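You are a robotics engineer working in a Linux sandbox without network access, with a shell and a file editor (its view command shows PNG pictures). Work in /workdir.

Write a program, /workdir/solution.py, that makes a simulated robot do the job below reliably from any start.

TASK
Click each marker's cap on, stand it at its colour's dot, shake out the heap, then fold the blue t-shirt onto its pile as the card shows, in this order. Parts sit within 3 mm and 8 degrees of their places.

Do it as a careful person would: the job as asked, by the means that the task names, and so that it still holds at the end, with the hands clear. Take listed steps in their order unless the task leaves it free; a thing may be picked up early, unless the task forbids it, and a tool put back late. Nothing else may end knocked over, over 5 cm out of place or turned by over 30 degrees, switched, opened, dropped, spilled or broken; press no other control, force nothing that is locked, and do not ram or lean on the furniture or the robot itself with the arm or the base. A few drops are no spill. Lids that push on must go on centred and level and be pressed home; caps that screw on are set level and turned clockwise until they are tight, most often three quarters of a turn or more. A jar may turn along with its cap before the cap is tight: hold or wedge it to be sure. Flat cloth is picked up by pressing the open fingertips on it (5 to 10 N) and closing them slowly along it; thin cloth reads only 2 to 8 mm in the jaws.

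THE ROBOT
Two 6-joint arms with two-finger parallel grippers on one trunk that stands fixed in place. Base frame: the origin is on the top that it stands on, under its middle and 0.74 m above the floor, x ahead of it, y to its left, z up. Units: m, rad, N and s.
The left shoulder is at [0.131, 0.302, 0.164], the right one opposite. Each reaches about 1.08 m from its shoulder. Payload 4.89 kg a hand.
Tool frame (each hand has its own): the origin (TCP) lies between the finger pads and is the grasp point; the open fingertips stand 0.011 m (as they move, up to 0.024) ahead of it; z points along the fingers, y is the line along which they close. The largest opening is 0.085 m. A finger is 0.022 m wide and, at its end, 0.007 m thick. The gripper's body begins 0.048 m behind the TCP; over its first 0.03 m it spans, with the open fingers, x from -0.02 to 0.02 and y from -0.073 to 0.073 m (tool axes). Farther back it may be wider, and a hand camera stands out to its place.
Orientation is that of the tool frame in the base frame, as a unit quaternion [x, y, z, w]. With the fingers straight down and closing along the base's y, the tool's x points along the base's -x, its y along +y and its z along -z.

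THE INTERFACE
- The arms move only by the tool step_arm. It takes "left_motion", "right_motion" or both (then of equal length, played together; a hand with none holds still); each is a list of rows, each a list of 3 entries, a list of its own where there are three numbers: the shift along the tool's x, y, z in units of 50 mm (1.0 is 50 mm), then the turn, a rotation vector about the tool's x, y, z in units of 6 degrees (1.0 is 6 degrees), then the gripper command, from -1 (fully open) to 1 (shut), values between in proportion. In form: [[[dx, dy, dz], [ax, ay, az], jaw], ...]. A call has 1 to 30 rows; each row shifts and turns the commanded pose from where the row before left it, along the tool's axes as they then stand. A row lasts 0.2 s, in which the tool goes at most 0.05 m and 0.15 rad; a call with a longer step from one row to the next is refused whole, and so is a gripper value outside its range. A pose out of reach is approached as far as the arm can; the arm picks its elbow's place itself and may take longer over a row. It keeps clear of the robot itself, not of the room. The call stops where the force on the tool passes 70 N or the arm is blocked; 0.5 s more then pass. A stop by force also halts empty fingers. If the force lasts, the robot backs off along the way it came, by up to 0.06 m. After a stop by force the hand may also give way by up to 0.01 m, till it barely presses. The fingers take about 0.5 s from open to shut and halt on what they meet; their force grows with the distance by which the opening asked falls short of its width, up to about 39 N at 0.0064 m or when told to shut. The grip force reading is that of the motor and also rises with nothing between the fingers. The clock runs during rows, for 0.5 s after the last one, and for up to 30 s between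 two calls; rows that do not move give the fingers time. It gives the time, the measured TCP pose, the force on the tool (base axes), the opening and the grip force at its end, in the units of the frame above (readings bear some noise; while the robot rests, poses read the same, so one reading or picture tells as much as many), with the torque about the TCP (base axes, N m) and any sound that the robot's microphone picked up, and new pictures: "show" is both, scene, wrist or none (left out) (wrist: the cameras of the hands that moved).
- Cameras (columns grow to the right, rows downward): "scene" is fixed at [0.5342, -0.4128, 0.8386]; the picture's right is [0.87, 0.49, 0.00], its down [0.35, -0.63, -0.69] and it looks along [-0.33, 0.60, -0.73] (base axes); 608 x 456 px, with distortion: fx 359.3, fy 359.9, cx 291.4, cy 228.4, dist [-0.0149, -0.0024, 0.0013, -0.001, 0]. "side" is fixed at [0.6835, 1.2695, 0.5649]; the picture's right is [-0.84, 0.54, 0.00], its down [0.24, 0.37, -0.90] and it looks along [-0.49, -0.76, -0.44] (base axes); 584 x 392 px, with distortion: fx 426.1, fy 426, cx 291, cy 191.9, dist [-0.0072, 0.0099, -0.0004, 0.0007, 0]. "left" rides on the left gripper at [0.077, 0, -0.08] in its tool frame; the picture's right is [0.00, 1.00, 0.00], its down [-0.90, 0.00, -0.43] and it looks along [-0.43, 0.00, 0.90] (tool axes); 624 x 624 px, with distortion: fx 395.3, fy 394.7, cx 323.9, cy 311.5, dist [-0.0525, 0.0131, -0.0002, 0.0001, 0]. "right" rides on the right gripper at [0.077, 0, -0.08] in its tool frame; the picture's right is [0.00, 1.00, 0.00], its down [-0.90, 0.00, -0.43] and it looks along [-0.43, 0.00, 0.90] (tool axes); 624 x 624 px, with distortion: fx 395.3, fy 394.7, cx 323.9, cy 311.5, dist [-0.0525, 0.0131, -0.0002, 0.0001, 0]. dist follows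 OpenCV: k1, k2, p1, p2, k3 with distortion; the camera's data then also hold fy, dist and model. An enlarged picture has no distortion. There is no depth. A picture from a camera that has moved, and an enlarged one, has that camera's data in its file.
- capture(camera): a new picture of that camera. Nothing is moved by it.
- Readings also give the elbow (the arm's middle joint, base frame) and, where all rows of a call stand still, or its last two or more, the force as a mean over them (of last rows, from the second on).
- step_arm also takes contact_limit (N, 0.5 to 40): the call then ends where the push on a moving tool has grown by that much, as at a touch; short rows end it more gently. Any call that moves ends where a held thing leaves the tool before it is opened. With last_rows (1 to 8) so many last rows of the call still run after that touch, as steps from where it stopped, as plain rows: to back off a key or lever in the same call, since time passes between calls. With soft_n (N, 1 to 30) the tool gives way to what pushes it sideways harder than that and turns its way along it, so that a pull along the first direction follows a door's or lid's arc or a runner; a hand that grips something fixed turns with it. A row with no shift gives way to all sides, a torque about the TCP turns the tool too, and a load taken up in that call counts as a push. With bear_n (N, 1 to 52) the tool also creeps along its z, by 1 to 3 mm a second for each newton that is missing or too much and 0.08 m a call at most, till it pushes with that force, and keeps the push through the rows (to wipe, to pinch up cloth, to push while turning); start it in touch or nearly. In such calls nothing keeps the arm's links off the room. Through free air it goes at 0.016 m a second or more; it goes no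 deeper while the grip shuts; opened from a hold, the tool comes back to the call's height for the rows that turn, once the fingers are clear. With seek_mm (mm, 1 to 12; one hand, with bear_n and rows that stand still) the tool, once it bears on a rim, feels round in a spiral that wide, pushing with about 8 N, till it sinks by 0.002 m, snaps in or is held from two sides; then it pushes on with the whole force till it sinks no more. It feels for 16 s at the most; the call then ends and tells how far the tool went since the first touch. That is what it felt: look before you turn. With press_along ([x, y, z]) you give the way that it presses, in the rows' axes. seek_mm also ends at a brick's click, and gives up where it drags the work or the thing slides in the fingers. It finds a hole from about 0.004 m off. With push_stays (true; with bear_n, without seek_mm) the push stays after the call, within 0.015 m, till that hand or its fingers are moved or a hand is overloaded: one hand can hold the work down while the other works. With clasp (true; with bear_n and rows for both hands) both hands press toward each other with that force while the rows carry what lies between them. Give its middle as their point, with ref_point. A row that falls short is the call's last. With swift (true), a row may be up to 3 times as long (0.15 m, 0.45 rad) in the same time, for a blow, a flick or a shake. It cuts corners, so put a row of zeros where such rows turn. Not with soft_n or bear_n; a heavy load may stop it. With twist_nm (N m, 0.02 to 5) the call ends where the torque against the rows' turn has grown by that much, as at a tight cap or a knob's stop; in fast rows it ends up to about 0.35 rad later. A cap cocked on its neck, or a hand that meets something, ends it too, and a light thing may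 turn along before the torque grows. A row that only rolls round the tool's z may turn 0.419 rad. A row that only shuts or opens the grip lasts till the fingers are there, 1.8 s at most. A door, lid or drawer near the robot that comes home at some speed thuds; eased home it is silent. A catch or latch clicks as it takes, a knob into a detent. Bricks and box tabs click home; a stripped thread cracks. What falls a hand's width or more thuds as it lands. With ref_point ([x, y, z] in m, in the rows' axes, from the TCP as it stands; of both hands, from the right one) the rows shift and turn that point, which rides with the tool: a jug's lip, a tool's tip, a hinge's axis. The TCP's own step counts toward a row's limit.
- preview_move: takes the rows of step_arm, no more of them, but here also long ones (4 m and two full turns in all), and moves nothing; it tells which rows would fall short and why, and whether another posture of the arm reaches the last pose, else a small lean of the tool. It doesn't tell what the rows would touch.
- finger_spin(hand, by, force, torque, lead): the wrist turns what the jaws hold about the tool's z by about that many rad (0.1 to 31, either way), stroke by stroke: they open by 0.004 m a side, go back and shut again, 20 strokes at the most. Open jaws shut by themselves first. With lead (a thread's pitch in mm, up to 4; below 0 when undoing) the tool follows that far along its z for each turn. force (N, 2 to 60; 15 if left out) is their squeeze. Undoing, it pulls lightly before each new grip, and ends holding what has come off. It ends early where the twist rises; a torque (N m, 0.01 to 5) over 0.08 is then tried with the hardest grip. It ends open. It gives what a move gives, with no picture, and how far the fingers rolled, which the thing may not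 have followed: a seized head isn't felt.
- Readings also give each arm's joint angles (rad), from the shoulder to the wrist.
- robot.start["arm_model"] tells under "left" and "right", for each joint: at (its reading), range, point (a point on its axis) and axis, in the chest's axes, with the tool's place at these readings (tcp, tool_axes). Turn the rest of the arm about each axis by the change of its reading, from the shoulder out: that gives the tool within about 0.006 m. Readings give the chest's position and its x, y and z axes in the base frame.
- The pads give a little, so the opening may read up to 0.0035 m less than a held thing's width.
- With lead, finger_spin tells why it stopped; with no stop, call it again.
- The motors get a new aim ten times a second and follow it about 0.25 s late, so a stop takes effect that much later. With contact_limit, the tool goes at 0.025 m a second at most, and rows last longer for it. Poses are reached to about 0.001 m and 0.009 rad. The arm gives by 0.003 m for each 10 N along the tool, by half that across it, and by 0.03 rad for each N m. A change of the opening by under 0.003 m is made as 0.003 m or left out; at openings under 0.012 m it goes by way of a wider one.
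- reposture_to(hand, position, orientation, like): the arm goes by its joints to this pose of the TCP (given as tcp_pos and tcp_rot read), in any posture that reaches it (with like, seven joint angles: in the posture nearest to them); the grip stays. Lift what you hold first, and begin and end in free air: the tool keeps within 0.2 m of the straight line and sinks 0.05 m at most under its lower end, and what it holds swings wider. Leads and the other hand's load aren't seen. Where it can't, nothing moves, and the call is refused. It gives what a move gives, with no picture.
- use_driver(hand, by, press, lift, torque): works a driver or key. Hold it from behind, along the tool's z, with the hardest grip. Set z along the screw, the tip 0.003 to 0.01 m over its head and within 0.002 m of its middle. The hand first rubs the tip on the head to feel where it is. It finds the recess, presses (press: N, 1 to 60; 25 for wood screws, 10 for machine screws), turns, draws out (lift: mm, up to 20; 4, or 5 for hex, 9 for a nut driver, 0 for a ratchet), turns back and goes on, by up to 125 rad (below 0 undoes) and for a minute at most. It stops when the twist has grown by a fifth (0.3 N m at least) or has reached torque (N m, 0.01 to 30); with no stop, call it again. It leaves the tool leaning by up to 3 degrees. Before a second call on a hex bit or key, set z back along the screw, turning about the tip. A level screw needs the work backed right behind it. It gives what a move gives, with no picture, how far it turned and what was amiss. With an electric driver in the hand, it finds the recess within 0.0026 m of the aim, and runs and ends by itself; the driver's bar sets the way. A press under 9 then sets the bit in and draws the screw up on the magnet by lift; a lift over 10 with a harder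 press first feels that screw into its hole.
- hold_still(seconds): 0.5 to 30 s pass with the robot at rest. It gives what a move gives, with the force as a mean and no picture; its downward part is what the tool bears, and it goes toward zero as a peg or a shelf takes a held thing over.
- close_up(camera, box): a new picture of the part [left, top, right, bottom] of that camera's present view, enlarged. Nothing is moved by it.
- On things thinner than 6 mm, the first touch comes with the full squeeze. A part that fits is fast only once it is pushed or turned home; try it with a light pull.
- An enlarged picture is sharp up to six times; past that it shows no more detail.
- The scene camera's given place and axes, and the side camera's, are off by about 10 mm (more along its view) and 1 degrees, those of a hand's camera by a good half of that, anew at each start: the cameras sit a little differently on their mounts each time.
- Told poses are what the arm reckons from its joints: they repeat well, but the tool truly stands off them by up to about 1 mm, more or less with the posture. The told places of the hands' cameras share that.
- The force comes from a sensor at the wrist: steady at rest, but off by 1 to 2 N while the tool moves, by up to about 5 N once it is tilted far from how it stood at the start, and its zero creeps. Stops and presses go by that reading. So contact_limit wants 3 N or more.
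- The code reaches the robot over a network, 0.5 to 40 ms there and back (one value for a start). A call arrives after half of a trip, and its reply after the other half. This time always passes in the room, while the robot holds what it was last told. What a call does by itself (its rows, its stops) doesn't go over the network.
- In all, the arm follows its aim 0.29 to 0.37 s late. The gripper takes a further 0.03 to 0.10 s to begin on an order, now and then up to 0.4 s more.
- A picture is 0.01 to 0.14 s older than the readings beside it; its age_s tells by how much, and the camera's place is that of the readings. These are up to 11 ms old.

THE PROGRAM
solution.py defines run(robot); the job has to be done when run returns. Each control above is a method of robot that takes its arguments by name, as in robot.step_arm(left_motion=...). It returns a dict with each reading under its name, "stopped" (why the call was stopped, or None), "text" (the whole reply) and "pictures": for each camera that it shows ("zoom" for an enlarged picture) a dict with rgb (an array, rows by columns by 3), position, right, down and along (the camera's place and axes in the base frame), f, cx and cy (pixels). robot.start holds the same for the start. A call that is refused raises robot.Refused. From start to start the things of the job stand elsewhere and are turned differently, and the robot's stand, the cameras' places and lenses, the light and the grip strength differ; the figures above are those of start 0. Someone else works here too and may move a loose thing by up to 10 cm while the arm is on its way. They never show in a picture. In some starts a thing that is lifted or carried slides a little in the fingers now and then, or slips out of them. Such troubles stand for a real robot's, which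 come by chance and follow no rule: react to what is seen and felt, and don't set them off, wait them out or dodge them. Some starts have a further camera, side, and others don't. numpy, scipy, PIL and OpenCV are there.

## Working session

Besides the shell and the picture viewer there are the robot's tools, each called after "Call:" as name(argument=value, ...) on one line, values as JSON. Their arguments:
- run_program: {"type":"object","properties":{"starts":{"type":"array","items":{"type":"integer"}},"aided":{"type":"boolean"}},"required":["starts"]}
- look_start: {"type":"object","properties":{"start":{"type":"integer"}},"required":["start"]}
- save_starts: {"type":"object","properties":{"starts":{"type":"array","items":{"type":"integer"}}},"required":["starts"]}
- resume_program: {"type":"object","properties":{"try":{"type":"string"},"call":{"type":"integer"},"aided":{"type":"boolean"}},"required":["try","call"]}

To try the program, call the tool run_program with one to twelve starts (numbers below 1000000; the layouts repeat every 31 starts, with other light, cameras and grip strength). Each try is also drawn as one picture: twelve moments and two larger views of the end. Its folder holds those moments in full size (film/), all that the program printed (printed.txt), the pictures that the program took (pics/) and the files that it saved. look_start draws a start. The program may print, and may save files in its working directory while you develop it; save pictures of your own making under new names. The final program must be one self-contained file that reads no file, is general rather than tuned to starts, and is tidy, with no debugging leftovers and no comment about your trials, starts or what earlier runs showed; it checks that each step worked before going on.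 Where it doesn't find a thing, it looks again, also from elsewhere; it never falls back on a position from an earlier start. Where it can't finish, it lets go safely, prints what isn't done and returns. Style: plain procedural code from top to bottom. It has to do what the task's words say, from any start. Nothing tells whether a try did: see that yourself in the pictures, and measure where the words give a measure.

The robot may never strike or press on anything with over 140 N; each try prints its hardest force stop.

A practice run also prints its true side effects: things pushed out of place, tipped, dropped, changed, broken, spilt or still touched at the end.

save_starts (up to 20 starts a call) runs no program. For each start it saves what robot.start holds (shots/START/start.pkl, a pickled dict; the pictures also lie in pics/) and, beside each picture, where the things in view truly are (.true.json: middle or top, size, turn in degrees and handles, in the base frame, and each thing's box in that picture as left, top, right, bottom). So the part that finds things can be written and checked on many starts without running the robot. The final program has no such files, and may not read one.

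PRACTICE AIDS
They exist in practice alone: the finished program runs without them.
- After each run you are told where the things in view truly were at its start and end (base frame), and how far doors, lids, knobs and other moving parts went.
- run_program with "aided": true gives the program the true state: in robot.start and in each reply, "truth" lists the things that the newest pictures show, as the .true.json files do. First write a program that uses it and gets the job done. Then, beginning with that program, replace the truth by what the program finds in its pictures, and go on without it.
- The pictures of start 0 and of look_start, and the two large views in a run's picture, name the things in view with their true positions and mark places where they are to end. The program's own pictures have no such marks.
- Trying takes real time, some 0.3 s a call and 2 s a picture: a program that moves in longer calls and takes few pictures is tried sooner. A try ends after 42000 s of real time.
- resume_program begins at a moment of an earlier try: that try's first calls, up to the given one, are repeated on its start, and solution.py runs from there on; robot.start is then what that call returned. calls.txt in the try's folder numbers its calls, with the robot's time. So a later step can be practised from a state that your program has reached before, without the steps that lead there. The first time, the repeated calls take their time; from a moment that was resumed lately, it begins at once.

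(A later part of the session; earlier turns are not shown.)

Call:
run_program(starts=[248,251,252,254,256,258,259,260,262,264,270,273])

```text
start 248: the program ran to its end; ended at 755 s after 366 calls; force stops 0; side effects: none; picture: runs/084_start248/film.png
truly, at the start (base frame, m): red marker middle [0.34, -0.121, 0.017], turned 105.0 degrees; yellow marker middle [0.45, -0.121, 0.017], turned 105.0 degrees; green marker middle [0.285, -0.121, 0.017], turned 105.0 degrees; purple marker middle [0.395, -0.121, 0.017], turned 105.0 degrees; red marker cap middle [0.172, -0.002, 0.019], turned 171.0 degrees; yellow marker cap middle [0.1, -0.115, 0.019], turned -92.0 degrees; green marker cap middle [0.25, -0.17, 0.019], turned -82.0 degrees; purple marker cap middle [0.097, -0.161, 0.019], turned 22.0 degrees; blue t-shirt middle [0.051, 0.949, -0.005], its own corners (two of the hem, then the upper outer ends) [[0.031, 0.87, -0.038], [0.028, 0.948, -0.039], [0.151, 0.946, -0.039], [-0.032, 0.903, -0.037]], the middle of its top edge [0.12, 1.029, -0.038], 17% lying open; folded blue t-shirt middle [0.35, 0.081, 0.04], turned 91.0 degrees; folded blue t-shirt middle [0.342, 0.076, 0.019], turned 89.0 degrees; class board middle [0.285, -0.002, 0.011], turned 90.0 degrees; marker block middle [0.127, 0.108, 0.029], turned 90.0 degrees
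truly, at the end (base frame, m): red marker middle [0.117, 0.048, 0.083], turned -28.0 degrees; yellow marker middle [0.117, 0.088, 0.083], turned -32.0 degrees; green marker middle [0.117, 0.128, 0.083], turned -31.0 degrees; purple marker middle [0.117, 0.168, 0.083], turned 0.0 degrees; red marker cap middle [0.117, 0.048, 0.138], turned 75.0 degrees; yellow marker cap middle [0.117, 0.088, 0.138], turned 75.0 degrees; green marker cap middle [0.117, 0.128, 0.138], turned 53.0 degrees; purple marker cap middle [0.117, 0.168, 0.138], turned 80.0 degrees; blue t-shirt middle [0.353, 0.083, 0.063], its own corners (two of the hem, then the upper outer ends) [[0.254, 0.035, 0.057], [0.255, 0.131, 0.063], [0.344, 0.019, 0.067], [0.301, 0.106, 0.056]], the middle of its top edge [0.267, 0.091, 0.08], 26% lying open

start 251: the program ran to its end; ended at 930 s after 454 calls; force stops 0; side effects: none; picture: runs/084_start251/film.png
truly, at the start (base frame, m): red marker middle [0.39, -0.071, 0.017], turned 105.0 degrees; yellow marker middle [0.5, -0.071, 0.017], turned 105.0 degrees; green marker middle [0.335, -0.071, 0.017], turned 105.0 degrees; purple marker middle [0.445, -0.071, 0.017], turned 105.0 degrees; red marker cap middle [0.29, -0.063, 0.019], turned -131.0 degrees; yellow marker cap middle [0.179, 0.037, 0.019], turned 109.0 degrees; green marker cap middle [0.26, -0.102, 0.03], turned -90.0 degrees; purple marker cap middle [0.242, -0.14, 0.019], turned -8.0 degrees; blue t-shirt middle [0.071, 1.006, -0.005], its own corners (two of the hem, then the upper outer ends) [[0.058, 0.926, -0.038], [0.048, 1.004, -0.039], [0.171, 1.011, -0.039], [-0.008, 0.954, -0.037]], the middle of its top edge [0.133, 1.092, -0.038], 17% lying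 open; folded blue t-shirt middle [0.4, 0.131, 0.04], turned 91.0 degrees; class board middle [0.335, 0.048, 0.011], turned 90.0 degrees; folded blue t-shirt middle [0.392, 0.126, 0.019], turned 89.0 degrees; marker block middle [0.177, 0.158, 0.029], turned 90.0 degrees
truly, at the end (base frame, m): red marker middle [0.17, 0.098, 0.083], turned -30.0 degrees; yellow marker middle [0.169, 0.137, 0.083], turned -30.0 degrees; green marker middle [0.169, 0.177, 0.083], turned -31.0 degrees; purple marker middle [0.169, 0.217, 0.083], turned 2.0 degrees; red marker cap middle [0.17, 0.098, 0.138], turned 60.0 degrees; yellow marker cap middle [0.169, 0.137, 0.138], turned 45.0 degrees; green marker cap middle [0.169, 0.177, 0.138], turned -44.0 degrees; purple marker cap middle [0.169, 0.217, 0.138], turned 104.0 degrees; blue t-shirt middle [0.404, 0.131, 0.064], its own corners (two of the hem, then the upper outer ends) [[0.304, 0.09, 0.063], [0.342, 0.174, 0.064], [0.379, 0.078, 0.065], [0.367, 0.191, 0.067]], the middle of its top edge [0.282, 0.119, 0.051], 27% lying open
Setback: a cap or marker is no longer where it was.
Setback: a cap or marker is no longer where it was.
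Setback: a move was stopped: stopped in row 10 (right hand): the held thing left the tool; the commanded pose is now the measured one.

start 252: the program ran to its end; ended at 1017 s after 456 calls; force stops 0; side effects: none; picture: runs/084_start252/film.png
truly, at the start (base frame, m): red marker middle [0.34, -0.021, 0.017], turned 105.0 degrees; yellow marker middle [0.45, -0.021, 0.017], turned 105.0 degrees; green marker middle [0.285, -0.021, 0.017], turned 105.0 degrees; purple marker middle [0.395, -0.021, 0.017], turned 105.0 degrees; red marker cap middle [0.179, -0.015, 0.019], turned -179.0 degrees; yellow marker cap middle [0.12, 0.053, 0.019], turned 173.0 degrees; green marker cap middle [0.21, -0.052, 0.03], turned -90.0 degrees; purple marker cap middle [0.109, -0.055, 0.019], turned 76.0 degrees; blue t-shirt middle [-0.03, 1.029, -0.005], its own corners (two of the hem, then the upper outer ends) [[-0.036, 0.948, -0.038], [-0.053, 1.025, -0.039], [0.069, 1.044, -0.039], [-0.104, 0.97, -0.037]], the middle of its top edge [0.024, 1.12, -0.038], 17% lying open; folded blue t-shirt middle [0.35, 0.181, 0.04], turned 91.0 degrees; folded blue t-shirt middle [0.342, 0.176, 0.019], turned 89.0 degrees; class board middle [0.285, 0.098, 0.011], turned 90.0 degrees
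truly, at the end (base frame, m): red marker middle [0.117, 0.15, 0.083], turned -29.0 degrees; yellow marker middle [0.119, 0.188, 0.083], turned -62.0 degrees; green marker middle [0.118, 0.23, 0.083], turned -30.0 degrees; purple marker middle [0.118, 0.268, 0.083], turned -7.0 degrees; red marker cap middle [0.117, 0.15, 0.138], turned 62.0 degrees; yellow marker cap middle [0.119, 0.188, 0.138], turned 18.0 degrees; green marker cap middle [0.118, 0.23, 0.138], turned 119.0 degrees; purple marker cap middle [0.118, 0.268, 0.138], turned 70.0 degrees; blue t-shirt middle [0.356, 0.186, 0.065], its own corners (two of the hem, then the upper outer ends) [[0.269, 0.157, 0.072], [0.267, 0.214, 0.062], [0.365, 0.187, 0.066], [0.312, 0.246, 0.065]], the middle of its top edge [0.24, 0.196, 0.057], 25% lying open
Setback: a cap or marker is no longer where it was.

start 254: the program ran to its end; ended at 790 s after 387 calls; force stops 0; side effects: none; picture: runs/084_start254/film.png
truly, at the start (base frame, m): red marker middle [0.34, -0.121, 0.017], turned 105.0 degrees; yellow marker middle [0.45, -0.121, 0.017], turned 105.0 degrees; green marker middle [0.285, -0.121, 0.017], turned 105.0 degrees; purple marker middle [0.395, -0.121, 0.017], turned 105.0 degrees; red marker cap middle [0.172, -0.115, 0.019], turned 69.0 degrees; yellow marker cap middle [0.103, -0.028, 0.019], turned -44.0 degrees; green marker cap middle [0.187, -0.184, 0.019], turned 46.0 degrees; purple marker cap middle [0.15, -0.177, 0.019], turned -161.0 degrees; blue t-shirt middle [0.004, 0.951, -0.005], its own corners (two of the hem, then the upper outer ends) [[0.007, 0.87, -0.038], [-0.018, 0.944, -0.039], [0.101, 0.976, -0.039], [-0.063, 0.884, -0.037]], the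 middle of its top edge [0.048, 1.048, -0.038], 18% lying open; folded blue t-shirt middle [0.35, 0.081, 0.04], turned 91.0 degrees; folded blue t-shirt middle [0.342, 0.076, 0.019], turned 89.0 degrees; class board middle [0.285, -0.002, 0.011], turned 90.0 degrees
truly, at the end (base frame, m): red marker middle [0.118, 0.049, 0.083], turned -31.0 degrees; yellow marker middle [0.118, 0.088, 0.083], turned -89.0 degrees; green marker middle [0.118, 0.127, 0.083], turned -24.0 degrees; purple marker middle [0.119, 0.167, 0.083], turned 0.0 degrees; red marker cap middle [0.118, 0.049, 0.138], turned 60.0 degrees; yellow marker cap middle [0.118, 0.088, 0.138], turned 30.0 degrees; green marker cap middle [0.118, 0.127, 0.138], turned 49.0 degrees; purple marker cap middle [0.119, 0.167, 0.138], turned 99.0 degrees; blue t-shirt middle [0.356, 0.082, 0.065], its own corners (two of the hem, then the upper outer ends) [[0.253, 0.068, 0.058], [0.273, 0.108, 0.064], [0.401, 0.093, 0.055], [0.3, 0.084, 0.056]], the middle of its top edge [0.243, 0.09, 0.058], 24% lying open
Setback: the fingers met something on their way down.

start 256: the program ran to its end; ended at 756 s after 378 calls; force stops 0; side effects: none; picture: runs/084_start256/film.png
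truly, at the start (base frame, m): red marker middle [0.34, -0.021, 0.017], turned 104.0 degrees; yellow marker middle [0.45, -0.021, 0.017], turned 104.0 degrees; green marker middle [0.285, -0.021, 0.017], turned 104.0 degrees; purple marker middle [0.395, -0.021, 0.017], turned 104.0 degrees; red marker cap middle [0.195, -0.006, 0.019], turned 179.0 degrees; yellow marker cap middle [0.107, 0.014, 0.019], turned -2.0 degrees; green marker cap middle [0.231, -0.048, 0.019], turned 180.0 degrees; purple marker cap middle [0.062, -0.045, 0.01], turned 178.0 degrees; blue t-shirt middle [-0.023, 1.049, -0.005], its own corners (two of the hem, then the upper outer ends) [[-0.031, 0.969, -0.038], [-0.045, 1.046, -0.039], [0.077, 1.06, -0.039], [-0.099, 0.993, -0.037]], the middle of its top edge [0.035, 1.139, -0.038], 17% lying open; folded blue t-shirt middle [0.35, 0.181, 0.04], turned 91.0 degrees; folded blue t-shirt middle [0.342, 0.176, 0.019], turned 89.0 degrees; class board middle [0.285, 0.098, 0.011], turned 90.0 degrees
truly, at the end (base frame, m): red marker middle [0.118, 0.147, 0.083], turned -31.0 degrees; yellow marker middle [0.118, 0.186, 0.083], turned -31.0 degrees; green marker middle [0.118, 0.227, 0.083], turned -43.0 degrees; purple marker middle [0.118, 0.268, 0.083], turned -15.0 degrees; red marker cap middle [0.118, 0.147, 0.138], turned -136.0 degrees; yellow marker cap middle [0.118, 0.186, 0.138], turned -144.0 degrees; green marker cap middle [0.118, 0.227, 0.138], turned 47.0 degrees; purple marker cap middle [0.118, 0.268, 0.138], turned 90.0 degrees; blue t-shirt middle [0.356, 0.181, 0.064], its own corners (two of the hem, then the upper outer ends) [[0.256, 0.161, 0.066], [0.275, 0.223, 0.064], [0.351, 0.176, 0.059], [0.327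, 0.237, 0.066]], the middle of its top edge [0.238, 0.19, 0.057], 26% lying open

start 258: the program ran to its end; ended at 998 s after 467 calls; force stops 0; side effects: none; picture: runs/084_start258/film.png
truly, at the start (base frame, m): red marker middle [0.34, -0.021, 0.017], turned 105.0 degrees; yellow marker middle [0.45, -0.021, 0.017], turned 105.0 degrees; green marker middle [0.285, -0.021, 0.017], turned 105.0 degrees; purple marker middle [0.395, -0.021, 0.017], turned 105.0 degrees; red marker cap middle [0.18, -0.014, 0.019], turned -38.0 degrees; yellow marker cap middle [0.118, 0.01, 0.019], turned 107.0 degrees; green marker cap middle [0.236, -0.082, 0.019], turned 177.0 degrees; purple marker cap middle [0.155, -0.065, 0.019], turned -113.0 degrees; blue t-shirt middle [-0.03, 1.059, -0.005], its own corners (two of the hem, then the upper outer ends) [[-0.032, 0.978, -0.038], [-0.052, 1.053, -0.039], [0.069, 1.077, -0.039], [-0.101, 0.996, -0.037]], the middle of its top edge [0.02, 1.152, -0.038], 17% lying open; folded blue t-shirt middle [0.35, 0.181, 0.04], turned 91.0 degrees; folded blue t-shirt middle [0.342, 0.176, 0.019], turned 89.0 degrees; class board middle [0.285, 0.098, 0.011], turned 90.0 degrees
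truly, at the end (base frame, m): red marker middle [0.12, 0.146, 0.083], turned -30.0 degrees; yellow marker middle [0.12, 0.188, 0.083], turned -30.0 degrees; green marker middle [0.12, 0.227, 0.083], turned -27.0 degrees; purple marker middle [0.12, 0.268, 0.083], turned -4.0 degrees; red marker cap middle [0.12, 0.146, 0.138], turned 76.0 degrees; yellow marker cap middle [0.12, 0.188, 0.138], turned -133.0 degrees; green marker cap middle [0.12, 0.227, 0.138], turned -105.0 degrees; purple marker cap middle [0.12, 0.268, 0.138], turned 105.0 degrees; blue t-shirt middle [0.345, 0.175, 0.062], its own corners (two of the hem, then the upper outer ends) [[0.251, 0.163, 0.065], [0.246, 0.24, 0.06], [0.328, 0.128, 0.064], [0.296, 0.22, 0.056]], the middle of its top edge [0.225, 0.176, 0.049], 27% lying open
Setback: the fingers met something on their way down.

start 259: the program ran to its end; ended at 754 s after 363 calls; force stops 0; side effects: none; picture: runs/084_start259/film.png
truly, at the start (base frame, m): red marker middle [0.34, -0.021, 0.017], turned 105.0 degrees; yellow marker middle [0.45, -0.021, 0.017], turned 105.0 degrees; green marker middle [0.285, -0.021, 0.017], turned 105.0 degrees; purple marker middle [0.395, -0.021, 0.017], turned 105.0 degrees; red marker cap middle [0.16, 0.089, 0.019], turned 120.0 degrees; yellow marker cap middle [0.11, 0.078, 0.019], turned -112.0 degrees; green marker cap middle [0.247, -0.061, 0.019], turned 97.0 degrees; purple marker cap middle [0.09, -0.077, 0.019], turned 57.0 degrees; blue t-shirt middle [0.059, 1.055, -0.005], its own corners (two of the hem, then the upper outer ends) [[0.063, 0.974, -0.038], [0.037, 1.048, -0.039], [0.156, 1.081, -0.039], [-0.007, 0.987, -0.037]], the middle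 of its top edge [0.102, 1.152, -0.038], 17% lying open; folded blue t-shirt middle [0.35, 0.181, 0.04], turned 91.0 degrees; folded blue t-shirt middle [0.342, 0.176, 0.019], turned 89.0 degrees; class board middle [0.285, 0.098, 0.011], turned 90.0 degrees
truly, at the end (base frame, m): red marker middle [0.118, 0.147, 0.083], turned -30.0 degrees; yellow marker middle [0.118, 0.188, 0.083], turned -31.0 degrees; green marker middle [0.118, 0.228, 0.083], turned -30.0 degrees; purple marker middle [0.118, 0.268, 0.083], turned -2.0 degrees; red marker cap middle [0.118, 0.147, 0.138], turned -135.0 degrees; yellow marker cap middle [0.118, 0.188, 0.138], turned -105.0 degrees; green marker cap middle [0.118, 0.228, 0.138], turned -135.0 degrees; purple marker cap middle [0.118, 0.268, 0.138], turned 76.0 degrees; blue t-shirt middle [0.349, 0.175, 0.062], its own corners (two of the hem, then the upper outer ends) [[0.246, 0.11, 0.062], [0.254, 0.238, 0.065], [0.331, 0.164, 0.06], [0.313, 0.233, 0.066]], the middle of its top edge [0.228, 0.178, 0.05], 28% lying open

start 260: the program ran to its end; ended at 751 s after 370 calls; force stops 0; side effects: none; picture: runs/084_start260/film.png
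truly, at the start (base frame, m): red marker middle [0.39, -0.071, 0.017], turned 105.0 degrees; yellow marker middle [0.5, -0.071, 0.017], turned 105.0 degrees; green marker middle [0.335, -0.071, 0.017], turned 105.0 degrees; purple marker middle [0.445, -0.071, 0.017], turned 105.0 degrees; red marker cap middle [0.266, -0.06, 0.018], turned 140.0 degrees; yellow marker cap middle [0.174, -0.004, 0.019], turned 165.0 degrees; green marker cap middle [0.227, -0.075, 0.018], turned 155.0 degrees; purple marker cap middle [0.145, -0.116, 0.018], turned 120.0 degrees; blue t-shirt middle [0.047, 0.991, -0.005], its own corners (two of the hem, then the upper outer ends) [[0.034, 0.911, -0.038], [0.024, 0.989, -0.039], [0.147, 0.997, -0.039], [-0.032, 0.938, -0.037]], the middle of its top edge [0.109, 1.077, -0.038], 17% lying open; folded blue t-shirt middle [0.4, 0.131, 0.04], turned 91.0 degrees; folded blue t-shirt middle [0.392, 0.126, 0.019], turned 89.0 degrees; class board middle [0.335, 0.048, 0.011], turned 90.0 degrees; marker block middle [0.177, 0.158, 0.029], turned 90.0 degrees
truly, at the end (base frame, m): red marker middle [0.169, 0.099, 0.083], turned -35.0 degrees; yellow marker middle [0.168, 0.139, 0.083], turned -31.0 degrees; green marker middle [0.169, 0.179, 0.083], turned -24.0 degrees; purple marker middle [0.169, 0.219, 0.083], turned -9.0 degrees; red marker cap middle [0.169, 0.099, 0.138], turned 45.0 degrees; yellow marker cap middle [0.168, 0.139, 0.138], turned -105.0 degrees; green marker cap middle [0.169, 0.179, 0.138], turned -104.0 degrees; purple marker cap middle [0.169, 0.219, 0.138], turned -82.0 degrees; blue t-shirt middle [0.403, 0.125, 0.062], its own corners (two of the hem, then the upper outer ends) [[0.312, 0.111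, 0.057], [0.314, 0.167, 0.062], [0.378, 0.07, 0.066], [0.359, 0.184, 0.066]], the middle of its top edge [0.283, 0.121, 0.055], 27% lying open

start 262: the program ran to its end; ended at 1592 s after 661 calls; force stops 0; side effects: class tee is still touched; picture: runs/084_start262/film.png
truly, at the start (base frame, m): red marker middle [0.34, -0.221, 0.017], turned 105.0 degrees; yellow marker middle [0.45, -0.221, 0.017], turned 105.0 degrees; green marker middle [0.285, -0.221, 0.017], turned 105.0 degrees; purple marker middle [0.395, -0.221, 0.017], turned 105.0 degrees; red marker cap middle [0.21, -0.182, 0.03], turned -90.0 degrees; yellow marker cap middle [0.149, -0.137, 0.019], turned 156.0 degrees; green marker cap middle [0.192, -0.266, 0.019], turned 11.0 degrees; purple marker cap middle [0.176, -0.231, 0.019], turned -56.0 degrees; blue t-shirt middle [-0.017, 0.86, -0.005], its own corners (two of the hem, then the upper outer ends) [[-0.024, 0.78, -0.038], [-0.04, 0.857, -0.039], [0.083, 0.873, -0.039], [-0.092, 0.803, -0.037]], the middle of its top edge [0.039, 0.95, -0.038], 17% lying open; folded blue t-shirt middle [0.35, -0.019, 0.04], turned 91.0 degrees; folded blue t-shirt middle [0.342, -0.024, 0.019], turned 89.0 degrees; class board middle [0.285, -0.102, 0.011], turned 90.0 degrees; marker block middle [0.127, 0.008, 0.029], turned 90.0 degrees
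truly, at the end (base frame, m): red marker middle [0.119, -0.053, 0.083], turned -30.0 degrees; yellow marker middle [0.118, -0.011, 0.083], turned -29.0 degrees; green marker middle [0.119, 0.029, 0.083], turned -30.0 degrees; purple marker middle [0.118, 0.068, 0.083], turned 0.0 degrees; red marker cap middle [0.119, -0.053, 0.138], turned -3.0 degrees; yellow marker cap middle [0.118, -0.011, 0.138], turned 87.0 degrees; green marker cap middle [0.119, 0.029, 0.138], turned 52.0 degrees; purple marker cap middle [0.118, 0.068, 0.138], turned -89.0 degrees; blue t-shirt middle [0.292, 0.5, 0.004], its own corners (two of the hem, then the upper outer ends) [[0.188, 0.241, 0.007], [0.447, 0.311, 0.002], [0.539, 0.622, -0.027], [0.019, 0.593, 0.008]], the middle of its top edge [0.28, 0.703, 0.002], 88% lying open; rag middle [0.099, 1.064, -0.015], its own corners [[0.035, 1.041, -0.032], [0.099, 0.982, -0.021], [0.046, 1.025, 0.019], [0.112, 1.176, -0.039]], 21% lying open; folded blue t-shirt middle [0.35, -0.019, 0.04], turned 91.0 degrees; class board middle [0.285, -0.102, 0.011], turned 90.0 degrees; folded blue t-shirt middle [0.342, -0.024, 0.019], turned 89.0 degrees
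Setback: an arm can't reach the shirt.
Setback: an arm can't reach the shirt.
Setback: an arm can't reach the shirt.
Setback: the shirt's corner isn't where it should be.
Setback: an arm can't reach the shirt.
Setback: an arm can't reach the shirt.
Setback: an arm can't reach the shirt.
Setback: the shirt isn't folded.
Not done: the blue t-shirt isn't folded onto its pile.

start 264: the program ran to its end; ended at 781 s after 382 calls; force stops 0; side effects: none; picture: runs/084_start264/film.png
truly, at the start (base frame, m): red marker middle [0.34, -0.121, 0.017], turned 104.0 degrees; yellow marker middle [0.45, -0.121, 0.017], turned 104.0 degrees; green marker middle [0.285, -0.121, 0.017], turned 104.0 degrees; purple marker middle [0.395, -0.121, 0.017], turned 104.0 degrees; red marker cap middle [0.179, -0.07, 0.019], turned 14.0 degrees; yellow marker cap middle [0.14, -0.082, 0.03], turned -90.0 degrees; green marker cap middle [0.229, -0.127, 0.019], turned 28.0 degrees; purple marker cap middle [0.123, -0.235, 0.01], turned -69.0 degrees; blue t-shirt middle [-0.013, 0.93, -0.005], its own corners (two of the hem, then the upper outer ends) [[-0.016, 0.849, -0.038], [-0.036, 0.925, -0.039], [0.085, 0.948, -0.039], [-0.085, 0.868, -0.037]], the middle of its top edge [0.037, 1.023, -0.038], 17% lying open; folded blue t-shirt middle [0.35, 0.081, 0.04], turned 91.0 degrees; folded blue t-shirt middle [0.342, 0.076, 0.019], turned 89.0 degrees; class board middle [0.285, -0.002, 0.011], turned 90.0 degrees; marker block middle [0.127, 0.108, 0.029], turned 90.0 degrees
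truly, at the end (base frame, m): red marker middle [0.119, 0.049, 0.083], turned -27.0 degrees; yellow marker middle [0.119, 0.089, 0.083], turned -18.0 degrees; green marker middle [0.118, 0.128, 0.083], turned -30.0 degrees; purple marker middle [0.117, 0.168, 0.083], turned 1.0 degrees; red marker cap middle [0.119, 0.049, 0.138], turned 45.0 degrees; yellow marker cap middle [0.119, 0.089, 0.138], turned 11.0 degrees; green marker cap middle [0.118, 0.128, 0.138], turned 59.0 degrees; purple marker cap middle [0.117, 0.168, 0.138], turned 46.0 degrees; blue t-shirt middle [0.349, 0.075, 0.065], its own corners (two of the hem, then the upper outer ends) [[0.258, 0.021, 0.061], [0.257, 0.104, 0.057], [0.341, 0.039, 0.075], [0.318, 0.135, 0.063]], the middle of its top edge [0.225, 0.062, 0.047], 26% lying open

start 270: the program ran to its end; ended at 1308 s after 591 calls; force stops 0; side effects: none; picture: runs/084_start270/film.png
truly, at the start (base frame, m): red marker middle [0.34, -0.021, 0.017], turned 105.0 degrees; yellow marker middle [0.45, -0.021, 0.017], turned 105.0 degrees; green marker middle [0.285, -0.021, 0.017], turned 105.0 degrees; purple marker middle [0.395, -0.021, 0.017], turned 105.0 degrees; red marker cap middle [0.25, 0.001, 0.019], turned 178.0 degrees; yellow marker cap middle [0.176, 0.099, 0.019], turned 95.0 degrees; green marker cap middle [0.21, -0.052, 0.03], turned -90.0 degrees; purple marker cap middle [0.112, -0.061, 0.019], turned 93.0 degrees; blue t-shirt middle [0.002, 1.05, -0.005], its own corners (two of the hem, then the upper outer ends) [[-0.014, 0.971, -0.038], [-0.021, 1.049, -0.039], [0.103, 1.051, -0.039], [-0.079, 1.001, -0.037]], the middle of its top edge [0.068, 1.134, -0.038], 17%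 lying open; folded blue t-shirt middle [0.35, 0.181, 0.04], turned 91.0 degrees; folded blue t-shirt middle [0.342, 0.176, 0.019], turned 89.0 degrees; class board middle [0.285, 0.098, 0.011], turned 90.0 degrees; marker block middle [0.127, 0.208, 0.029], turned 90.0 degrees
truly, at the end (base frame, m): red marker middle [0.118, 0.148, 0.083], turned -30.0 degrees; yellow marker middle [0.118, 0.187, 0.083], turned -29.0 degrees; green marker middle [0.118, 0.228, 0.083], turned -30.0 degrees; purple marker middle [0.119, 0.269, 0.083], turned 0.0 degrees; red marker cap middle [0.118, 0.148, 0.138], turned -121.0 degrees; yellow marker cap middle [0.118, 0.187, 0.138], turned -134.0 degrees; green marker cap middle [0.118, 0.228, 0.138], turned 150.0 degrees; purple marker cap middle [0.119, 0.269, 0.138], turned -166.0 degrees; blue t-shirt middle [0.347, 0.176, 0.063], its own corners (two of the hem, then the upper outer ends) [[0.258, 0.148, 0.066], [0.259, 0.201, 0.062], [0.313, 0.175, 0.074], [0.313, 0.236, 0.061]], the middle of its top edge [0.226, 0.178, 0.052], 27% lying open
Setback: a cap or marker is no longer where it was.
Setback: the arms have no room for a move with the shirt.
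Setback: a move was stopped: stopped in row 2 (left hand): the arm was blocked (forearm on something outside); the commanded pose is now the measured one.
Setback: a move was stopped: stopped in row 18 (left hand): the arm was blocked (forearm on something outside); the commanded pose is now the measured one.

start 273: the program ran to its end; ended at 461 s after 259 calls; force stops 0; side effects: marker purple cap is still touched; picture: runs/084_start273/film.png
truly, at the start (base frame, m): red marker middle [0.34, -0.221, 0.017], turned 104.0 degrees; yellow marker middle [0.45, -0.221, 0.017], turned 104.0 degrees; green marker middle [0.285, -0.221, 0.017], turned 104.0 degrees; purple marker middle [0.395, -0.221, 0.017], turned 104.0 degrees; red marker cap middle [0.175, -0.143, 0.019], turned -168.0 degrees; yellow marker cap middle [0.111, -0.16, 0.019], turned 159.0 degrees; green marker cap middle [0.244, -0.24, 0.019], turned -137.0 degrees; purple marker cap middle [0.155, -0.34, 0.009], turned -123.0 degrees; blue t-shirt middle [0.058, 0.838, -0.005], its own corners (two of the hem, then the upper outer ends) [[0.047, 0.758, -0.038], [0.035, 0.835, -0.039], [0.157, 0.846, -0.039], [-0.02, 0.783, -0.037]], the middle of its top edge [0.117, 0.925, -0.038], 18% lying open; folded blue t-shirt middle [0.35, -0.019, 0.04], turned 91.0 degrees; folded blue t-shirt middle [0.342, -0.024, 0.019], turned 89.0 degrees; class board middle [0.285, -0.102, 0.011], turned 90.0 degrees; marker block middle [0.127, 0.008, 0.029], turned 90.0 degrees
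truly, at the end (base frame, m): red marker middle [0.347, -0.223, 0.018], turned -18.0 degrees; yellow marker middle [0.449, -0.224, 0.018], turned -106.0 degrees; green marker middle [0.292, -0.224, 0.018], turned -90.0 degrees; purple marker middle [0.395, -0.221, 0.017], turned 103.0 degrees; red marker cap middle [0.347, -0.168, 0.018], turned 180.0 degrees; yellow marker cap middle [0.449, -0.169, 0.018], turned 1.0 degrees; green marker cap middle [0.292, -0.169, 0.019], turned 180.0 degrees; purple marker cap middle [0.16, -0.337, 0.017], turned 66.0 degrees; blue t-shirt middle [0.058, 0.838, -0.005], its own corners (two of the hem, then the upper outer ends) [[0.047, 0.758, -0.038], [0.035, 0.835, -0.039], [0.157, 0.846, -0.039], [-0.02, 0.783, -0.037]], the middle of its top edge [0.117, 0.925, -0.038], 18% lying open; class board middle [0.285, -0.102, 0.011], turned 90.0 degrees; marker block middle [0.127, 0.008, 0.029], turned 90.0 degrees; folded blue t-shirt middle [0.342, -0.024, 0.019], turned 89.0 degrees; folded blue t-shirt middle [0.35, -0.019, 0.04], turned 91.0 degrees
Setback: a cap or marker isn't in the fingers.
Setback: the fingers met something on their way down.
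Setback: the fingers met something on their way down.
Setback: the fingers met something on their way down.
Setback: an arm fell short of its goal.
Setback: an arm fell short of its goal.
Setback: an arm fell short of its goal.
Setback: an arm fell short of its goal.
Setback: an arm fell short of its goal.
Setback: an arm fell short of its goal.
Setback: an arm fell short of its goal.
Setback: an arm fell short of its goal.
Setback: an arm fell short of its goal.
Setback: a cap or marker can't be put down.
Setback: an arm fell short of its goal.
Not done: the red marker doesn't stand capped at its dot.
Not done: the yellow marker doesn't stand capped at its dot.
Not done: the green marker doesn't stand capped at its dot.
Not done: the purple marker doesn't stand capped at its dot.
Not done: the blue t-shirt isn't folded onto its pile.
Setback: an arm fell short of its goal.
Setback: an arm fell short of its goal.
Setback: an arm fell short of its goal.
```

```bash
cd /workdir; ls runs/084_start273 runs/084_start273/pics | head -120 | tr '\n' ' '; echo; tail -75 runs/084_start273/calls.txt | cut -c1-220
```

```text
runs/084_start273: calls.txt film film.png pics printed.txt solution.py  runs/084_start273/pics: 000_left.json 000_left.png 000_right.json 000_right.png 000_scene.json 000_scene.png 000_side.json 000_side.png 003_right.json 003_right.png 005_right.json 005_right.png 008_right.json 008_right.png 010_right.json 010_right.png 013_right.json 013_right.png 017_left.json 017_left.png 019_left.json 019_left.png 021_left.json 021_left.png 024_left.json 024_left.png 029_right.json 029_right.png 031_right.json 031_right.png 034_right.json 034_right.png 036_right.json 036_right.png 040_right.json 040_right.png 054_right.json 054_right.png 057_right.json 057_right.png 059_right.json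 059_right.png 061_right.json 061_right.png 064_right.json 064_right.png 066_right.json 066_right.png 070_right.json 070_right.png 076_right.json 076_right.png 081_left.json 081_left.png 109_right.json 109_right.png 115_right.json 115_right.png 119_left.json 119_left.png 143_right.json 143_right.png 149_right.json 149_right.png 152_left.json 152_left.png 187_right.json 187_right.png 189_right.json 189_right.png 191_right.json 191_right.png 193_right.json 193_right.png 197_right.json 197_right.png 208_right.json 208_right.png 210_right.json 210_right.png 212_right.json 212_right.png 214_right.json 214_right.png 216_right.json 216_right.png 218_right.json 218_right.png 222_right.json 222_right.png 233_right.json 233_right.png 235_right.json 235_right.png 237_right.json 237_right.png 239_right.json 239_right.png 241_right.json 241_right.png 243_right.json 243_right.png 247_right.json 247_right.png 258_right.json 258_right.png 260_right.json 260_right.png 262_right.json 262_right.png 264_right.json 
185 343.1 s step_arm
186 350.1 s step_arm
187 350.1 s capture
188 351.4 s step_arm
189 352.9 s step_arm
190 354.0 s step_arm
191 354.8 s step_arm
192 359.5 s step_arm
193 360.4 s step_arm
194 362.3 s step_arm
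195 364.4 s step_arm
196 366.5 s step_arm
197 366.5 s capture
198 368.4 s step_arm
199 368.4 s capture
200 370.6 s step_arm
201 370.6 s capture
202 374.3 s step_arm
203 374.3 s capture
204 378.5 s step_arm
205 378.5 s capture
206 380.6 s step_arm
207 380.6 s capture
208 383.7 s step_arm
209 389.4 s step_arm
210 389.4 s capture
211 390.7 s step_arm
212 392.3 s step_arm
213 393.4 s step_arm
214 394.3 s step_arm
215 397.6 s step_arm
216 398.4 s step_arm
217 400.3 s step_arm
218 402.4 s step_arm
219 404.4 s step_arm
220 404.4 s capture
221 406.3 s step_arm
222 406.3 s capture
223 408.4 s step_arm
224 408.4 s capture
225 411.6 s step_arm
226 411.6 s capture
227 416.2 s step_arm
228 416.2 s capture
229 418.3 s step_arm
230 418.3 s capture
231 421.2 s step_arm
232 427.8 s step_arm
233 427.8 s capture
234 429.1 s step_arm
235 431.0 s step_arm
236 432.7 s step_arm
237 433.8 s step_arm
238 434.6 s step_arm
239 435.5 s step_arm
240 437.4 s step_arm
241 438.4 s step_arm
242 439.3 s step_arm
243 440.2 s step_arm
244 441.0 s step_arm
245 442.2 s step_arm
246 443.0 s step_arm
247 443.9 s step_arm
248 444.8 s step_arm
249 445.8 s step_arm
250 446.7 s step_arm
251 447.6 s step_arm
252 448.4 s step_arm
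253 449.5 s step_arm
254 454.2 s step_arm
255 455.0 s step_arm
256 456.9 s step_arm
257 458.8 s step_arm
258 460.3 s step_arm
259 461.2 s step_arm
```

View /workdir/runs/084_start273/film.png

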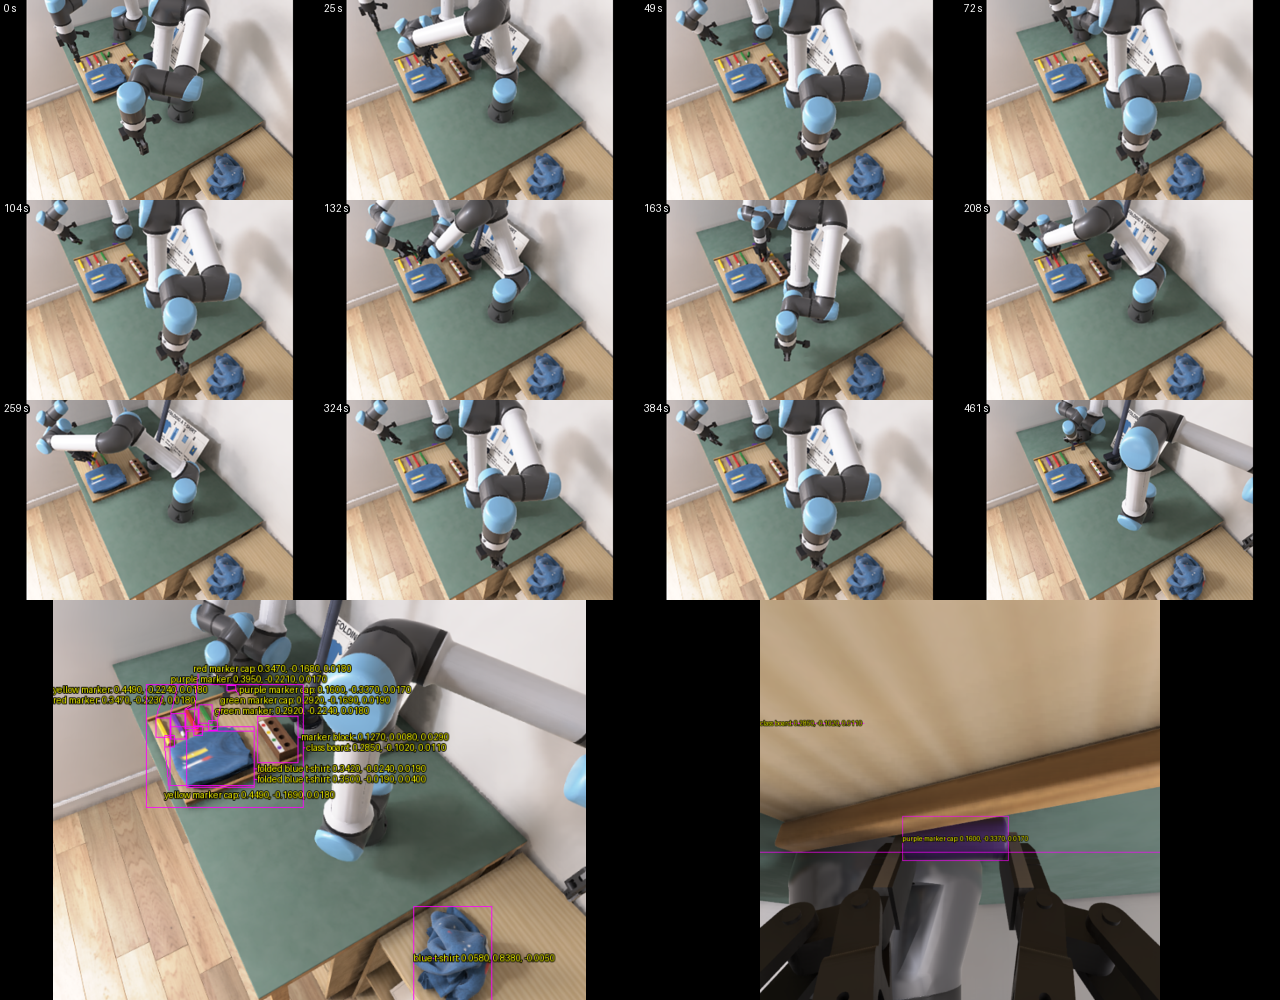

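```bash
cd /workdir && cat src/base.py src/kin.py
```

```text
import itertools
import math
import numpy as np
import cv2
from scipy import ndimage
from scipy.optimize import least_squares
from scipy.spatial.transform import Rotation as Rot

HANDS = ("left", "right")
X, Y, Z = np.eye(3)
DEG = math.pi / 180
OTHER = {"left": "right", "right": "left"}
OPEN = 0.085
ARM_BASE = np.array([0.06, -0.42, 0.164])
CAMERA = np.array([0.077, 0.0, -0.08])
COLOURS = ("red", "yellow", "green", "purple")
BLOCK_TOP = 0.049
S = {}


class Stuck(Exception):
    pass


def attempt(step, *facts):
    """Does a step that may fail, and tells whether it went through."""
    try:
        step(*facts)
    except Stuck as trouble:
        print(f"Setback: {trouble}.")
        failed(trouble)  #D
        return False
    return True


def unit(v):
    v = np.asarray(v, float)
    return v / max(np.linalg.norm(v), 1e-12)


def vec(x, y, z):
    return np.array([x, y, z], float)


def at(p, z):
    return vec(p[0], p[1], z)


def flat(angle):
    return vec(math.cos(angle), math.sin(angle), 0)


def spin(axis, angle):
    return cv2.Rodrigues(unit(axis) * angle)[0]


def frame(z, y):
    z = unit(z)
    y = np.asarray(y, float)
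    y = unit(y - z * (y @ z))
    return np.column_stack([np.cross(y, z), y, z])


def tool(heading=0.0, tilt=0.0):
    """Fingers leaning from straight down toward the heading (degrees); the camera rides on the heading's side."""
    return spin(Z, heading * DEG) @ spin(Y, -tilt * DEG) @ frame(-Z, -Y)


def begin(robot):
    S.update(robot=robot, last=robot.start, heard="", rods={}, held={}, failures=0, dice=np.random.default_rng(0), shift=np.zeros(3), jaw={h: -1.0 for h in HANDS}, mount={h: np.zeros(6) for h in HANDS},
             table=np.array([[-0.28, -0.53], [0.52, 0.95]]))
    S["block moved"], S["pile moved"] = np.zeros((2, 3))


def call(name, **kw):
    try:
        reply = getattr(S["robot"], name)(**kw)
    except S["robot"].Refused as refusal:
        raise Stuck(f"a call was refused: {refusal}")
    if "left_tcp_pos" in reply:
        S["last"], S["heard"] = reply, reply.get("heard") or S["heard"]
    return reply


def pose(hand):
    r = S["last"]
    return np.array(r[hand + "_tcp_pos"], float), Rot.from_quat(r[hand + "_tcp_rot"]).as_matrix()


def opening(hand):
    return S["last"][hand + "_gripper_width"]


def force(hand):
    return np.array(S["last"][hand + "_contact_force"], float)


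def jaw_of(width):
    return float(np.clip(1 - 2 * width / OPEN, -1, 1))


def tip_ahead(width):
    return float(np.interp(width, [0, 0.02, 0.04, 0.06, OPEN], [0.0235, 0.024, 0.022, 0.018, 0.010]))


def line(a, b, n):
    (p, R), (q, Q) = a[:2], b[:2]
    w = Rot.from_matrix(R.T @ Q).as_rotvec()
    return [(p + (q - p) * k / n, R @ Rot.from_rotvec(w * k / n).as_matrix(), *b[2:]) for k in range(1, n + 1)]


def rows_between(a, b, step, turn):
    return int(max(1, math.ceil(np.linalg.norm(b[0] - a[0]) / step), math.ceil(Rot.from_matrix(a[1].T @ b[1]).magnitude() / turn)))


def play(paths, **kw):
    count = max(len(p) for p in paths.values())
    rows = {}
    for hand, path in paths.items():
        path = list(path) + [path[-1]] * (count - len(path))
        p, R = pose(hand)
        rows[hand] = []
        for q, Q, *width in path:
            if width:
                S["jaw"][hand] = jaw_of(width[0])
            rows[hand].append([(R.T @ (q - p) / 0.05).tolist(), (Rot.from_matrix(R.T @ Q).as_rotvec() / (6 * DEG)).tolist(), S["jaw"][hand]])
            p, R = q, Q
    for i in range(0, count, 30):
        reply = call("step_arm", **{h + "_motion": r[i:i + 30] for h, r in rows.items()}, **kw)
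        if reply["stopped"] and "contact_limit" in kw:
            return reply
        if reply["stopped"]:
            raise Stuck("a move was stopped: " + reply["stopped"])
    if "out of reach" in reply["text"] and any(np.linalg.norm(pose(h)[0] - path[-1][0]) > 0.012 for h, path in paths.items()):
        raise Stuck("an arm fell short of its goal")
    return reply


def through(stops, step=0.048, turn=0.145):
    """Rows for both hands through a list of stops; each stop maps hands to (place, axes[, opening])."""
    hands = [h for h in HANDS if any(h in s for s in stops)]
    now = {h: pose(h) for h in hands}
    paths = {h: [] for h in hands}
    for stop in stops:
        goal = {h: (np.array(stop[h][0], float), *stop[h][1:]) if h in stop else now[h][:2] for h in hands}
        n = max(rows_between(now[h], goal[h], stop.get("step", step), turn) for h in hands)
        for h in hands:
            paths[h] += line(now[h], goal[h], max(n, stop.get("rows", 1)))
        now = goal
    return paths


def go(*stops, step=0.048, turn=0.145, **kw):
    goal = {h: kw.pop(h) for h in HANDS if h in kw}
    return play(through(list(stops) or [goal], step, turn), **kw)


FIXED = np.array([[[0.085, -0.217, 0], [0.485, 0.213, 0.009]], [[0.083, -0.217, 0], [0.487, -0.206, 0.021]], [[0.083, 0.202, 0], [0.487, 0.213, 0.021]],
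                  [[0.093, 0.023, 0], [0.161, 0.193, BLOCK_TOP]], [[0.22, -0.032, 0], [0.475, 0.19, 0.052]]])
# For each part of an arm, from the shoulder to the fingers: its count of spheres, their radius, and the radius that the robot itself keeps clear.
LINKS = np.array([(3, 0.074, 0.093), (8, 0.06, 0.072), (2, 0.064, 0.089), (10, 0.048, 0.05), (4, 0.046, 0.053), (2, 0.046, 0.053), (6, 0.044, 0.043),
                  (2, 0.028, 0.022), (2, 0.018, 0.018), (1, 0.012, 0.03)])
ARM_RADII, GUARD_RADII = np.repeat(LINKS[:, 1:], LINKS[:, 0].astype(int), axis=0).T
OWN_GUARDS = GUARD_RADII[:, None] + GUARD_RADII
GUARDS = OWN_GUARDS + 0.005
GUARDS[:29, [34, -1]] += 0.028
GUARDS = np.maximum(GUARDS, GUARDS.T)
OWN_GUARDS[26] += 0.009
FOOT_GUARDS = ARM_RADII + 0.072
FOOT_GUARDS[[34, -1]] += 0.039


def dot(a, b):
    return (a * b).sum(-1, keepdims=True)


def arm(hand, p, R):
    """The arm's posture for tool poses: its last joint's angle, its margin to the joint limits, and the middles of spheres that cover it."""
    mirror = vec(1, 1 if hand == "right" else -1, 1)
    x, y, z, p = R[..., 0] * mirror, R[..., 1] * mirror, R[..., 2] * mirror, p * mirror
    wrist = p - 0.242 * z
    to_x, to_y = dot(wrist - ARM_BASE, X), dot(wrist - ARM_BASE, Y)
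    swing = np.arctan2(to_y, to_x) - np.arcsin(np.minimum(1.0, 0.134 / np.hypot(to_x, to_y)))
    out, side = np.cos(swing) * X + np.sin(swing) * Y, np.cos(swing) * Y - np.sin(swing) * X
    link = np.cross(z, side)
    link = link / np.sqrt(dot(link, link) + 1e-12)
    knuckle = wrist - 0.1 * link
    far, high = dot(knuckle - ARM_BASE, out), dot(knuckle - ARM_BASE, Z)
    bend = np.arccos(np.clip((far ** 2 + high ** 2 - 0.425 ** 2 - 0.392 ** 2) / (2 * 0.425 * 0.392), -1, 1))
    lift = np.arctan2(far, high) - np.arctan2(0.392 * np.sin(bend), 0.425 + 0.392 * np.cos(bend))
    pitch = lift + bend + np.arctan2(dot(link, Z), dot(link, out))
    roll = np.arctan2(dot(x, np.cross(link, z)), -dot(x, link))
    margins = [bend - 0.3, 2.8 - bend, lift + 1.6, pitch + 1.1, 4.7 - pitch, np.arccos(np.minimum(np.abs(dot(z, side)), 1)) - 0.3, 3.0 - np.abs(roll),
               swing + 2.85, np.hypot(to_x, to_y) - 0.15]
    upper = np.sin(lift) * out + np.cos(lift) * Z
    elbow = ARM_BASE + 0.425 * upper
    links = [(ARM_BASE + 0.065 * side, ARM_BASE + 0.143 * side), (ARM_BASE - 0.035 * upper + 0.149 * side, elbow + 0.01 * upper + 0.1 * side),
             (elbow - 0.01 * upper + 0.08 * side, elbow - 0.028 * upper + 0.16 * side), (elbow + 0.005 * side, knuckle - 0.13 * side), (knuckle - 0.135 * side, knuckle - 0.01 * side),
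             (knuckle + 0.025 * link, knuckle + 0.068 * link), (wrist - 0.025 * z, wrist + 0.16 * z), (p + 0.04 * x - 0.10 * z, p + 0.08 * x - 0.095 * z),
             (p - 0.055 * y - 0.052 * z, p + 0.055 * y - 0.052 * z), (p, p)]
    middles = np.concatenate([np.linspace(a, b, int(n), axis=-2) for (a, b), n in zip(links, LINKS[:, 0])], axis=-2) * mirror
    return roll[..., 0] * mirror[1], np.min(margins, axis=0)[..., 0], middles


def hand_balls(p, R, width):
    """Spheres that cover the fingers, the gripper's body and its camera."""
    tip, half = tip_ahead(width), width / 2
    finger = [(x * (0.011 - r), half + r, tip - back, r) for back, r in [(0.0036, 0.0036), (0.011, 0.004), (0.02, 0.006), (0.032, 0.008)] for x in (-1, 0, 1)]
    finger += [(0, half + 0.016, tip - 0.05, 0.014), (0, 0.04 + 0.3 * half, -0.055, 0.02), (0, 0.02, -0.07, 0.022)]
    balls = np.array(finger + [(x, -y, z, r) for x, y, z, r in finger] + [(0, 0, -0.11, 0.044), (0, 0, -0.16, 0.044), (0.08, 0, -0.09, 0.028), (0.05, 0, -0.10, 0.025)])
    return p[..., None, :] + balls[:, :3] @ np.swapaxes(R, -1, -2), balls[:, 3]


def boxes():
    placed = FIXED + S["shift"]
    placed[3] += S["block moved"]
    placed[4] += S["pile moved"]
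    return placed


def clutter(centres, radii, but=(), tall=False):
    """How far these spheres keep from the table and from what is on it, or only from the tall things."""
    x, y, z = np.moveaxis(centres, -1, 0)
    outside = np.maximum(boxes()[:, 0] - centres[..., None, :], centres[..., None, :] - boxes()[:, 1])
    far = [(np.linalg.norm(np.maximum(outside, 0), axis=-1) + np.minimum(outside.max(-1), 0)).min(-1)]
    if not tall:
        far += [z + 0.04 * (y > S["table"][1, 1] + radii), np.hypot(x, y) - np.where(z < 0.14, 0.056, 0.03), np.hypot(x - ARM_BASE[0], np.abs(y) + ARM_BASE[1]) - 0.08]
    for key, rod in S["rods"].items():
        if key not in but and (rod["kind"] == "standing" or not tall):
            reach = rod["length"] / 2 - 0.005
            along = np.clip(dot(centres - rod["centre"], rod["axis"]), -reach, reach + 0.03 * (rod["kind"] == "marker"))
            far.append(np.linalg.norm(centres - rod["centre"] - along * rod["axis"], axis=-1) - 0.01)
    return (np.min(far, axis=0) - radii).min(-1)


def apart(c, d, guards=GUARDS):
    """The gap between two sets of spheres; by default, those of the two arms."""
    squares = dot(c, c) + np.swapaxes(dot(d, d), -1, -2) - 2 * c @ np.swapaxes(d, -1, -2)
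    return (np.sqrt(np.maximum(squares, 0)) - guards).min((-1, -2))


def gaps(margin, c):
    """How far an arm keeps from its limits, the walls, the table, the things on it, itself and the robot's fixed parts."""
    (x, y, z), r, (low, high) = np.moveaxis(c[..., :-1, :], -1, 0), ARM_RADII[:-1], S["table"]
    bases = np.hypot(np.hypot(c[..., 0] - ARM_BASE[0], np.abs(c[..., 1]) + ARM_BASE[1]), np.maximum(c[..., 2] - 0.18, 0)) - FOOT_GUARDS
    around = np.min([x - low[0], y - low[1], z + 0.04 * (y > high[1] + r), np.hypot(x, y) - np.where(z - r / 2 < 0.12, 0.055, 0.028)], axis=0) - r
    itself = apart(c[..., 26:, :], c[..., :11, :], OWN_GUARDS[26:, :11])
    return np.min([margin / 2, around.min(-1), bases[..., 20:].min(-1), clutter(c[..., :-1, :], r, tall=True), itself], axis=0)


def room(hand, p, R, other=None):
    _, margin, c = arm(hand, p, R)
    return np.minimum(gaps(margin, c), apart(c, arm(OTHER[hand], *(other or pose(OTHER[hand]))[:2])[2]))


def stacked(poses):
    return np.array([q[0] for q in poses]), np.array([q[1] for q in poses])


def sweep(hand, a, b, n):
    """n poses from a to b on a straight line; the tool rolls the way round that its last joint allows."""
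    (p, R), (q, Q) = a[:2], b[:2]
    first, last = arm(hand, p, R)[0], arm(hand, q, Q)[0]
    lean = np.cross(R[:, 2], Q[:, 2])
    angle = math.atan2(np.linalg.norm(lean), R[:, 2] @ Q[:, 2])
    parts = np.arange(1, n + 1) / n
    poses = [(p + (q - p) * t, spin(lean, angle * t) @ R) for t in parts]
    rolls = first + (last - first) * parts - arm(hand, *stacked(poses))[0]
    return [(place, axes @ spin(Z, roll), *b[2:]) for (place, axes), roll in zip(poses, rolls)]


def route(hand, now, stops):
    """Rows from a pose through the stops, short enough for the tool's speed."""
    path = []
    for stop in stops:
        n = rows_between(now, stop, 0.048, 0.14)
        while True:
            leg = sweep(hand, now, stop, n)
            if all(rows_between(a, b, 0.049, 0.148) == 1 for a, b in zip([now] + leg, leg)) or n > 90:
                break
            n += max(1, n // 4)
        path, now = path + leg, stop
    return path


def leeway(hand, poses, other):
    """For each pose, the room that the arm has and how far the hand, with a rod that it holds, keeps from the things on the table."""
    p, R = stacked(poses)
    free = np.minimum(room(hand, p, R, other), clutter(*hand_balls(p, R, max(opening(hand), *poses[-1][2:], 0))))
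    if hand in S["held"]:
        free = np.minimum(free, clutter(p[:, None] + np.linspace(*ends(S["held"][hand]), 8) @ np.swapaxes(R, 1, 2), 0.012))
    return free


def free_way(hand, start, goal, other, high):
    """Rows through free air between two poses: straight if there is room, else by ever wider detours. None if there is no way."""
    enough = min(0.015, max(leeway(hand, [start, goal], other).min(), 0) - 0.003)
    best, dice, (halfway, axes) = (enough - 0.008, None), np.random.default_rng(0), sweep(hand, start, goal[:2], 2)[0]
    for wide in [0, *np.linspace(0.04, 0.45, 150)]:
        level, back = high + dice.uniform(0, wide / 2), dice.choice([0, min(wide, 0.1)])
        first, last = ([(at(p - back * R[:, 2], level), R, *width)] * bool(p[2] < level - 0.002) for p, R, *width in (start[:2], goal))
        place = halfway + wide * unit(dice.normal(size=3))
        middle = [(at(place, max(place[2], level)), spin(dice.normal(size=3), dice.uniform(0, 1.5 * wide)) @ axes)] * bool(wide)
        if wide and leeway(hand, middle, other)[0] < enough:
            continue
        path = route(hand, start, first + middle + last + [goal])
        best = max(best, (leeway(hand, path, other).min(), path), key=lambda b: b[0])
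        if best[0] >= enough:
            break
    return best[1]


def travel(hand, p, R, *width, high=0.0):
    path = free_way(hand, pose(hand), (np.array(p, float), R, *width), pose(OTHER[hand]), high)
    if path is None:
        raise Stuck(f"the {hand} arm finds no free way")
    return play({hand: path})


def rest():
    return vec(0.42, -0.06, 0.28) + S["shift"], tool(130, 10)


def approach(goals):
    """The hands through free air to their poses: together if there is room, else one after the other."""
    paths = {h: route(h, pose(h), [g]) for h, g in goals.items()}
    if len(paths) == 2:
        count = max(len(p) for p in paths.values())
        paths = {h: p + p[-1:] * (count - len(p)) for h, p in paths.items()}
        if min(leeway(h, paths[h], stacked(paths[OTHER[h]])).min() for h in HANDS) > 0.01:
            return play(paths)
    moves = sorted(goals.items(), key=lambda move: -min(room(move[0], *move[1][:2]), 0.03))
    for order in [moves, moves[::-1], [("right", rest())] + sorted(moves, key=lambda move: move[0])][:len(moves) * 2 - 1]:
        now, paths = {h: pose(h) for h in HANDS}, []
        for hand, goal in order:
            paths.append(room(hand, *goal[:2], now[OTHER[hand]]) > 0 and free_way(hand, now[hand], goal, now[OTHER[hand]], 0.08))
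            now[hand] = goal
            if not paths[-1]:
                break
        else:
            return [play({hand: path}) for (hand, _), path in zip(order, paths)]
    raise Stuck("the arms find no free way")
```

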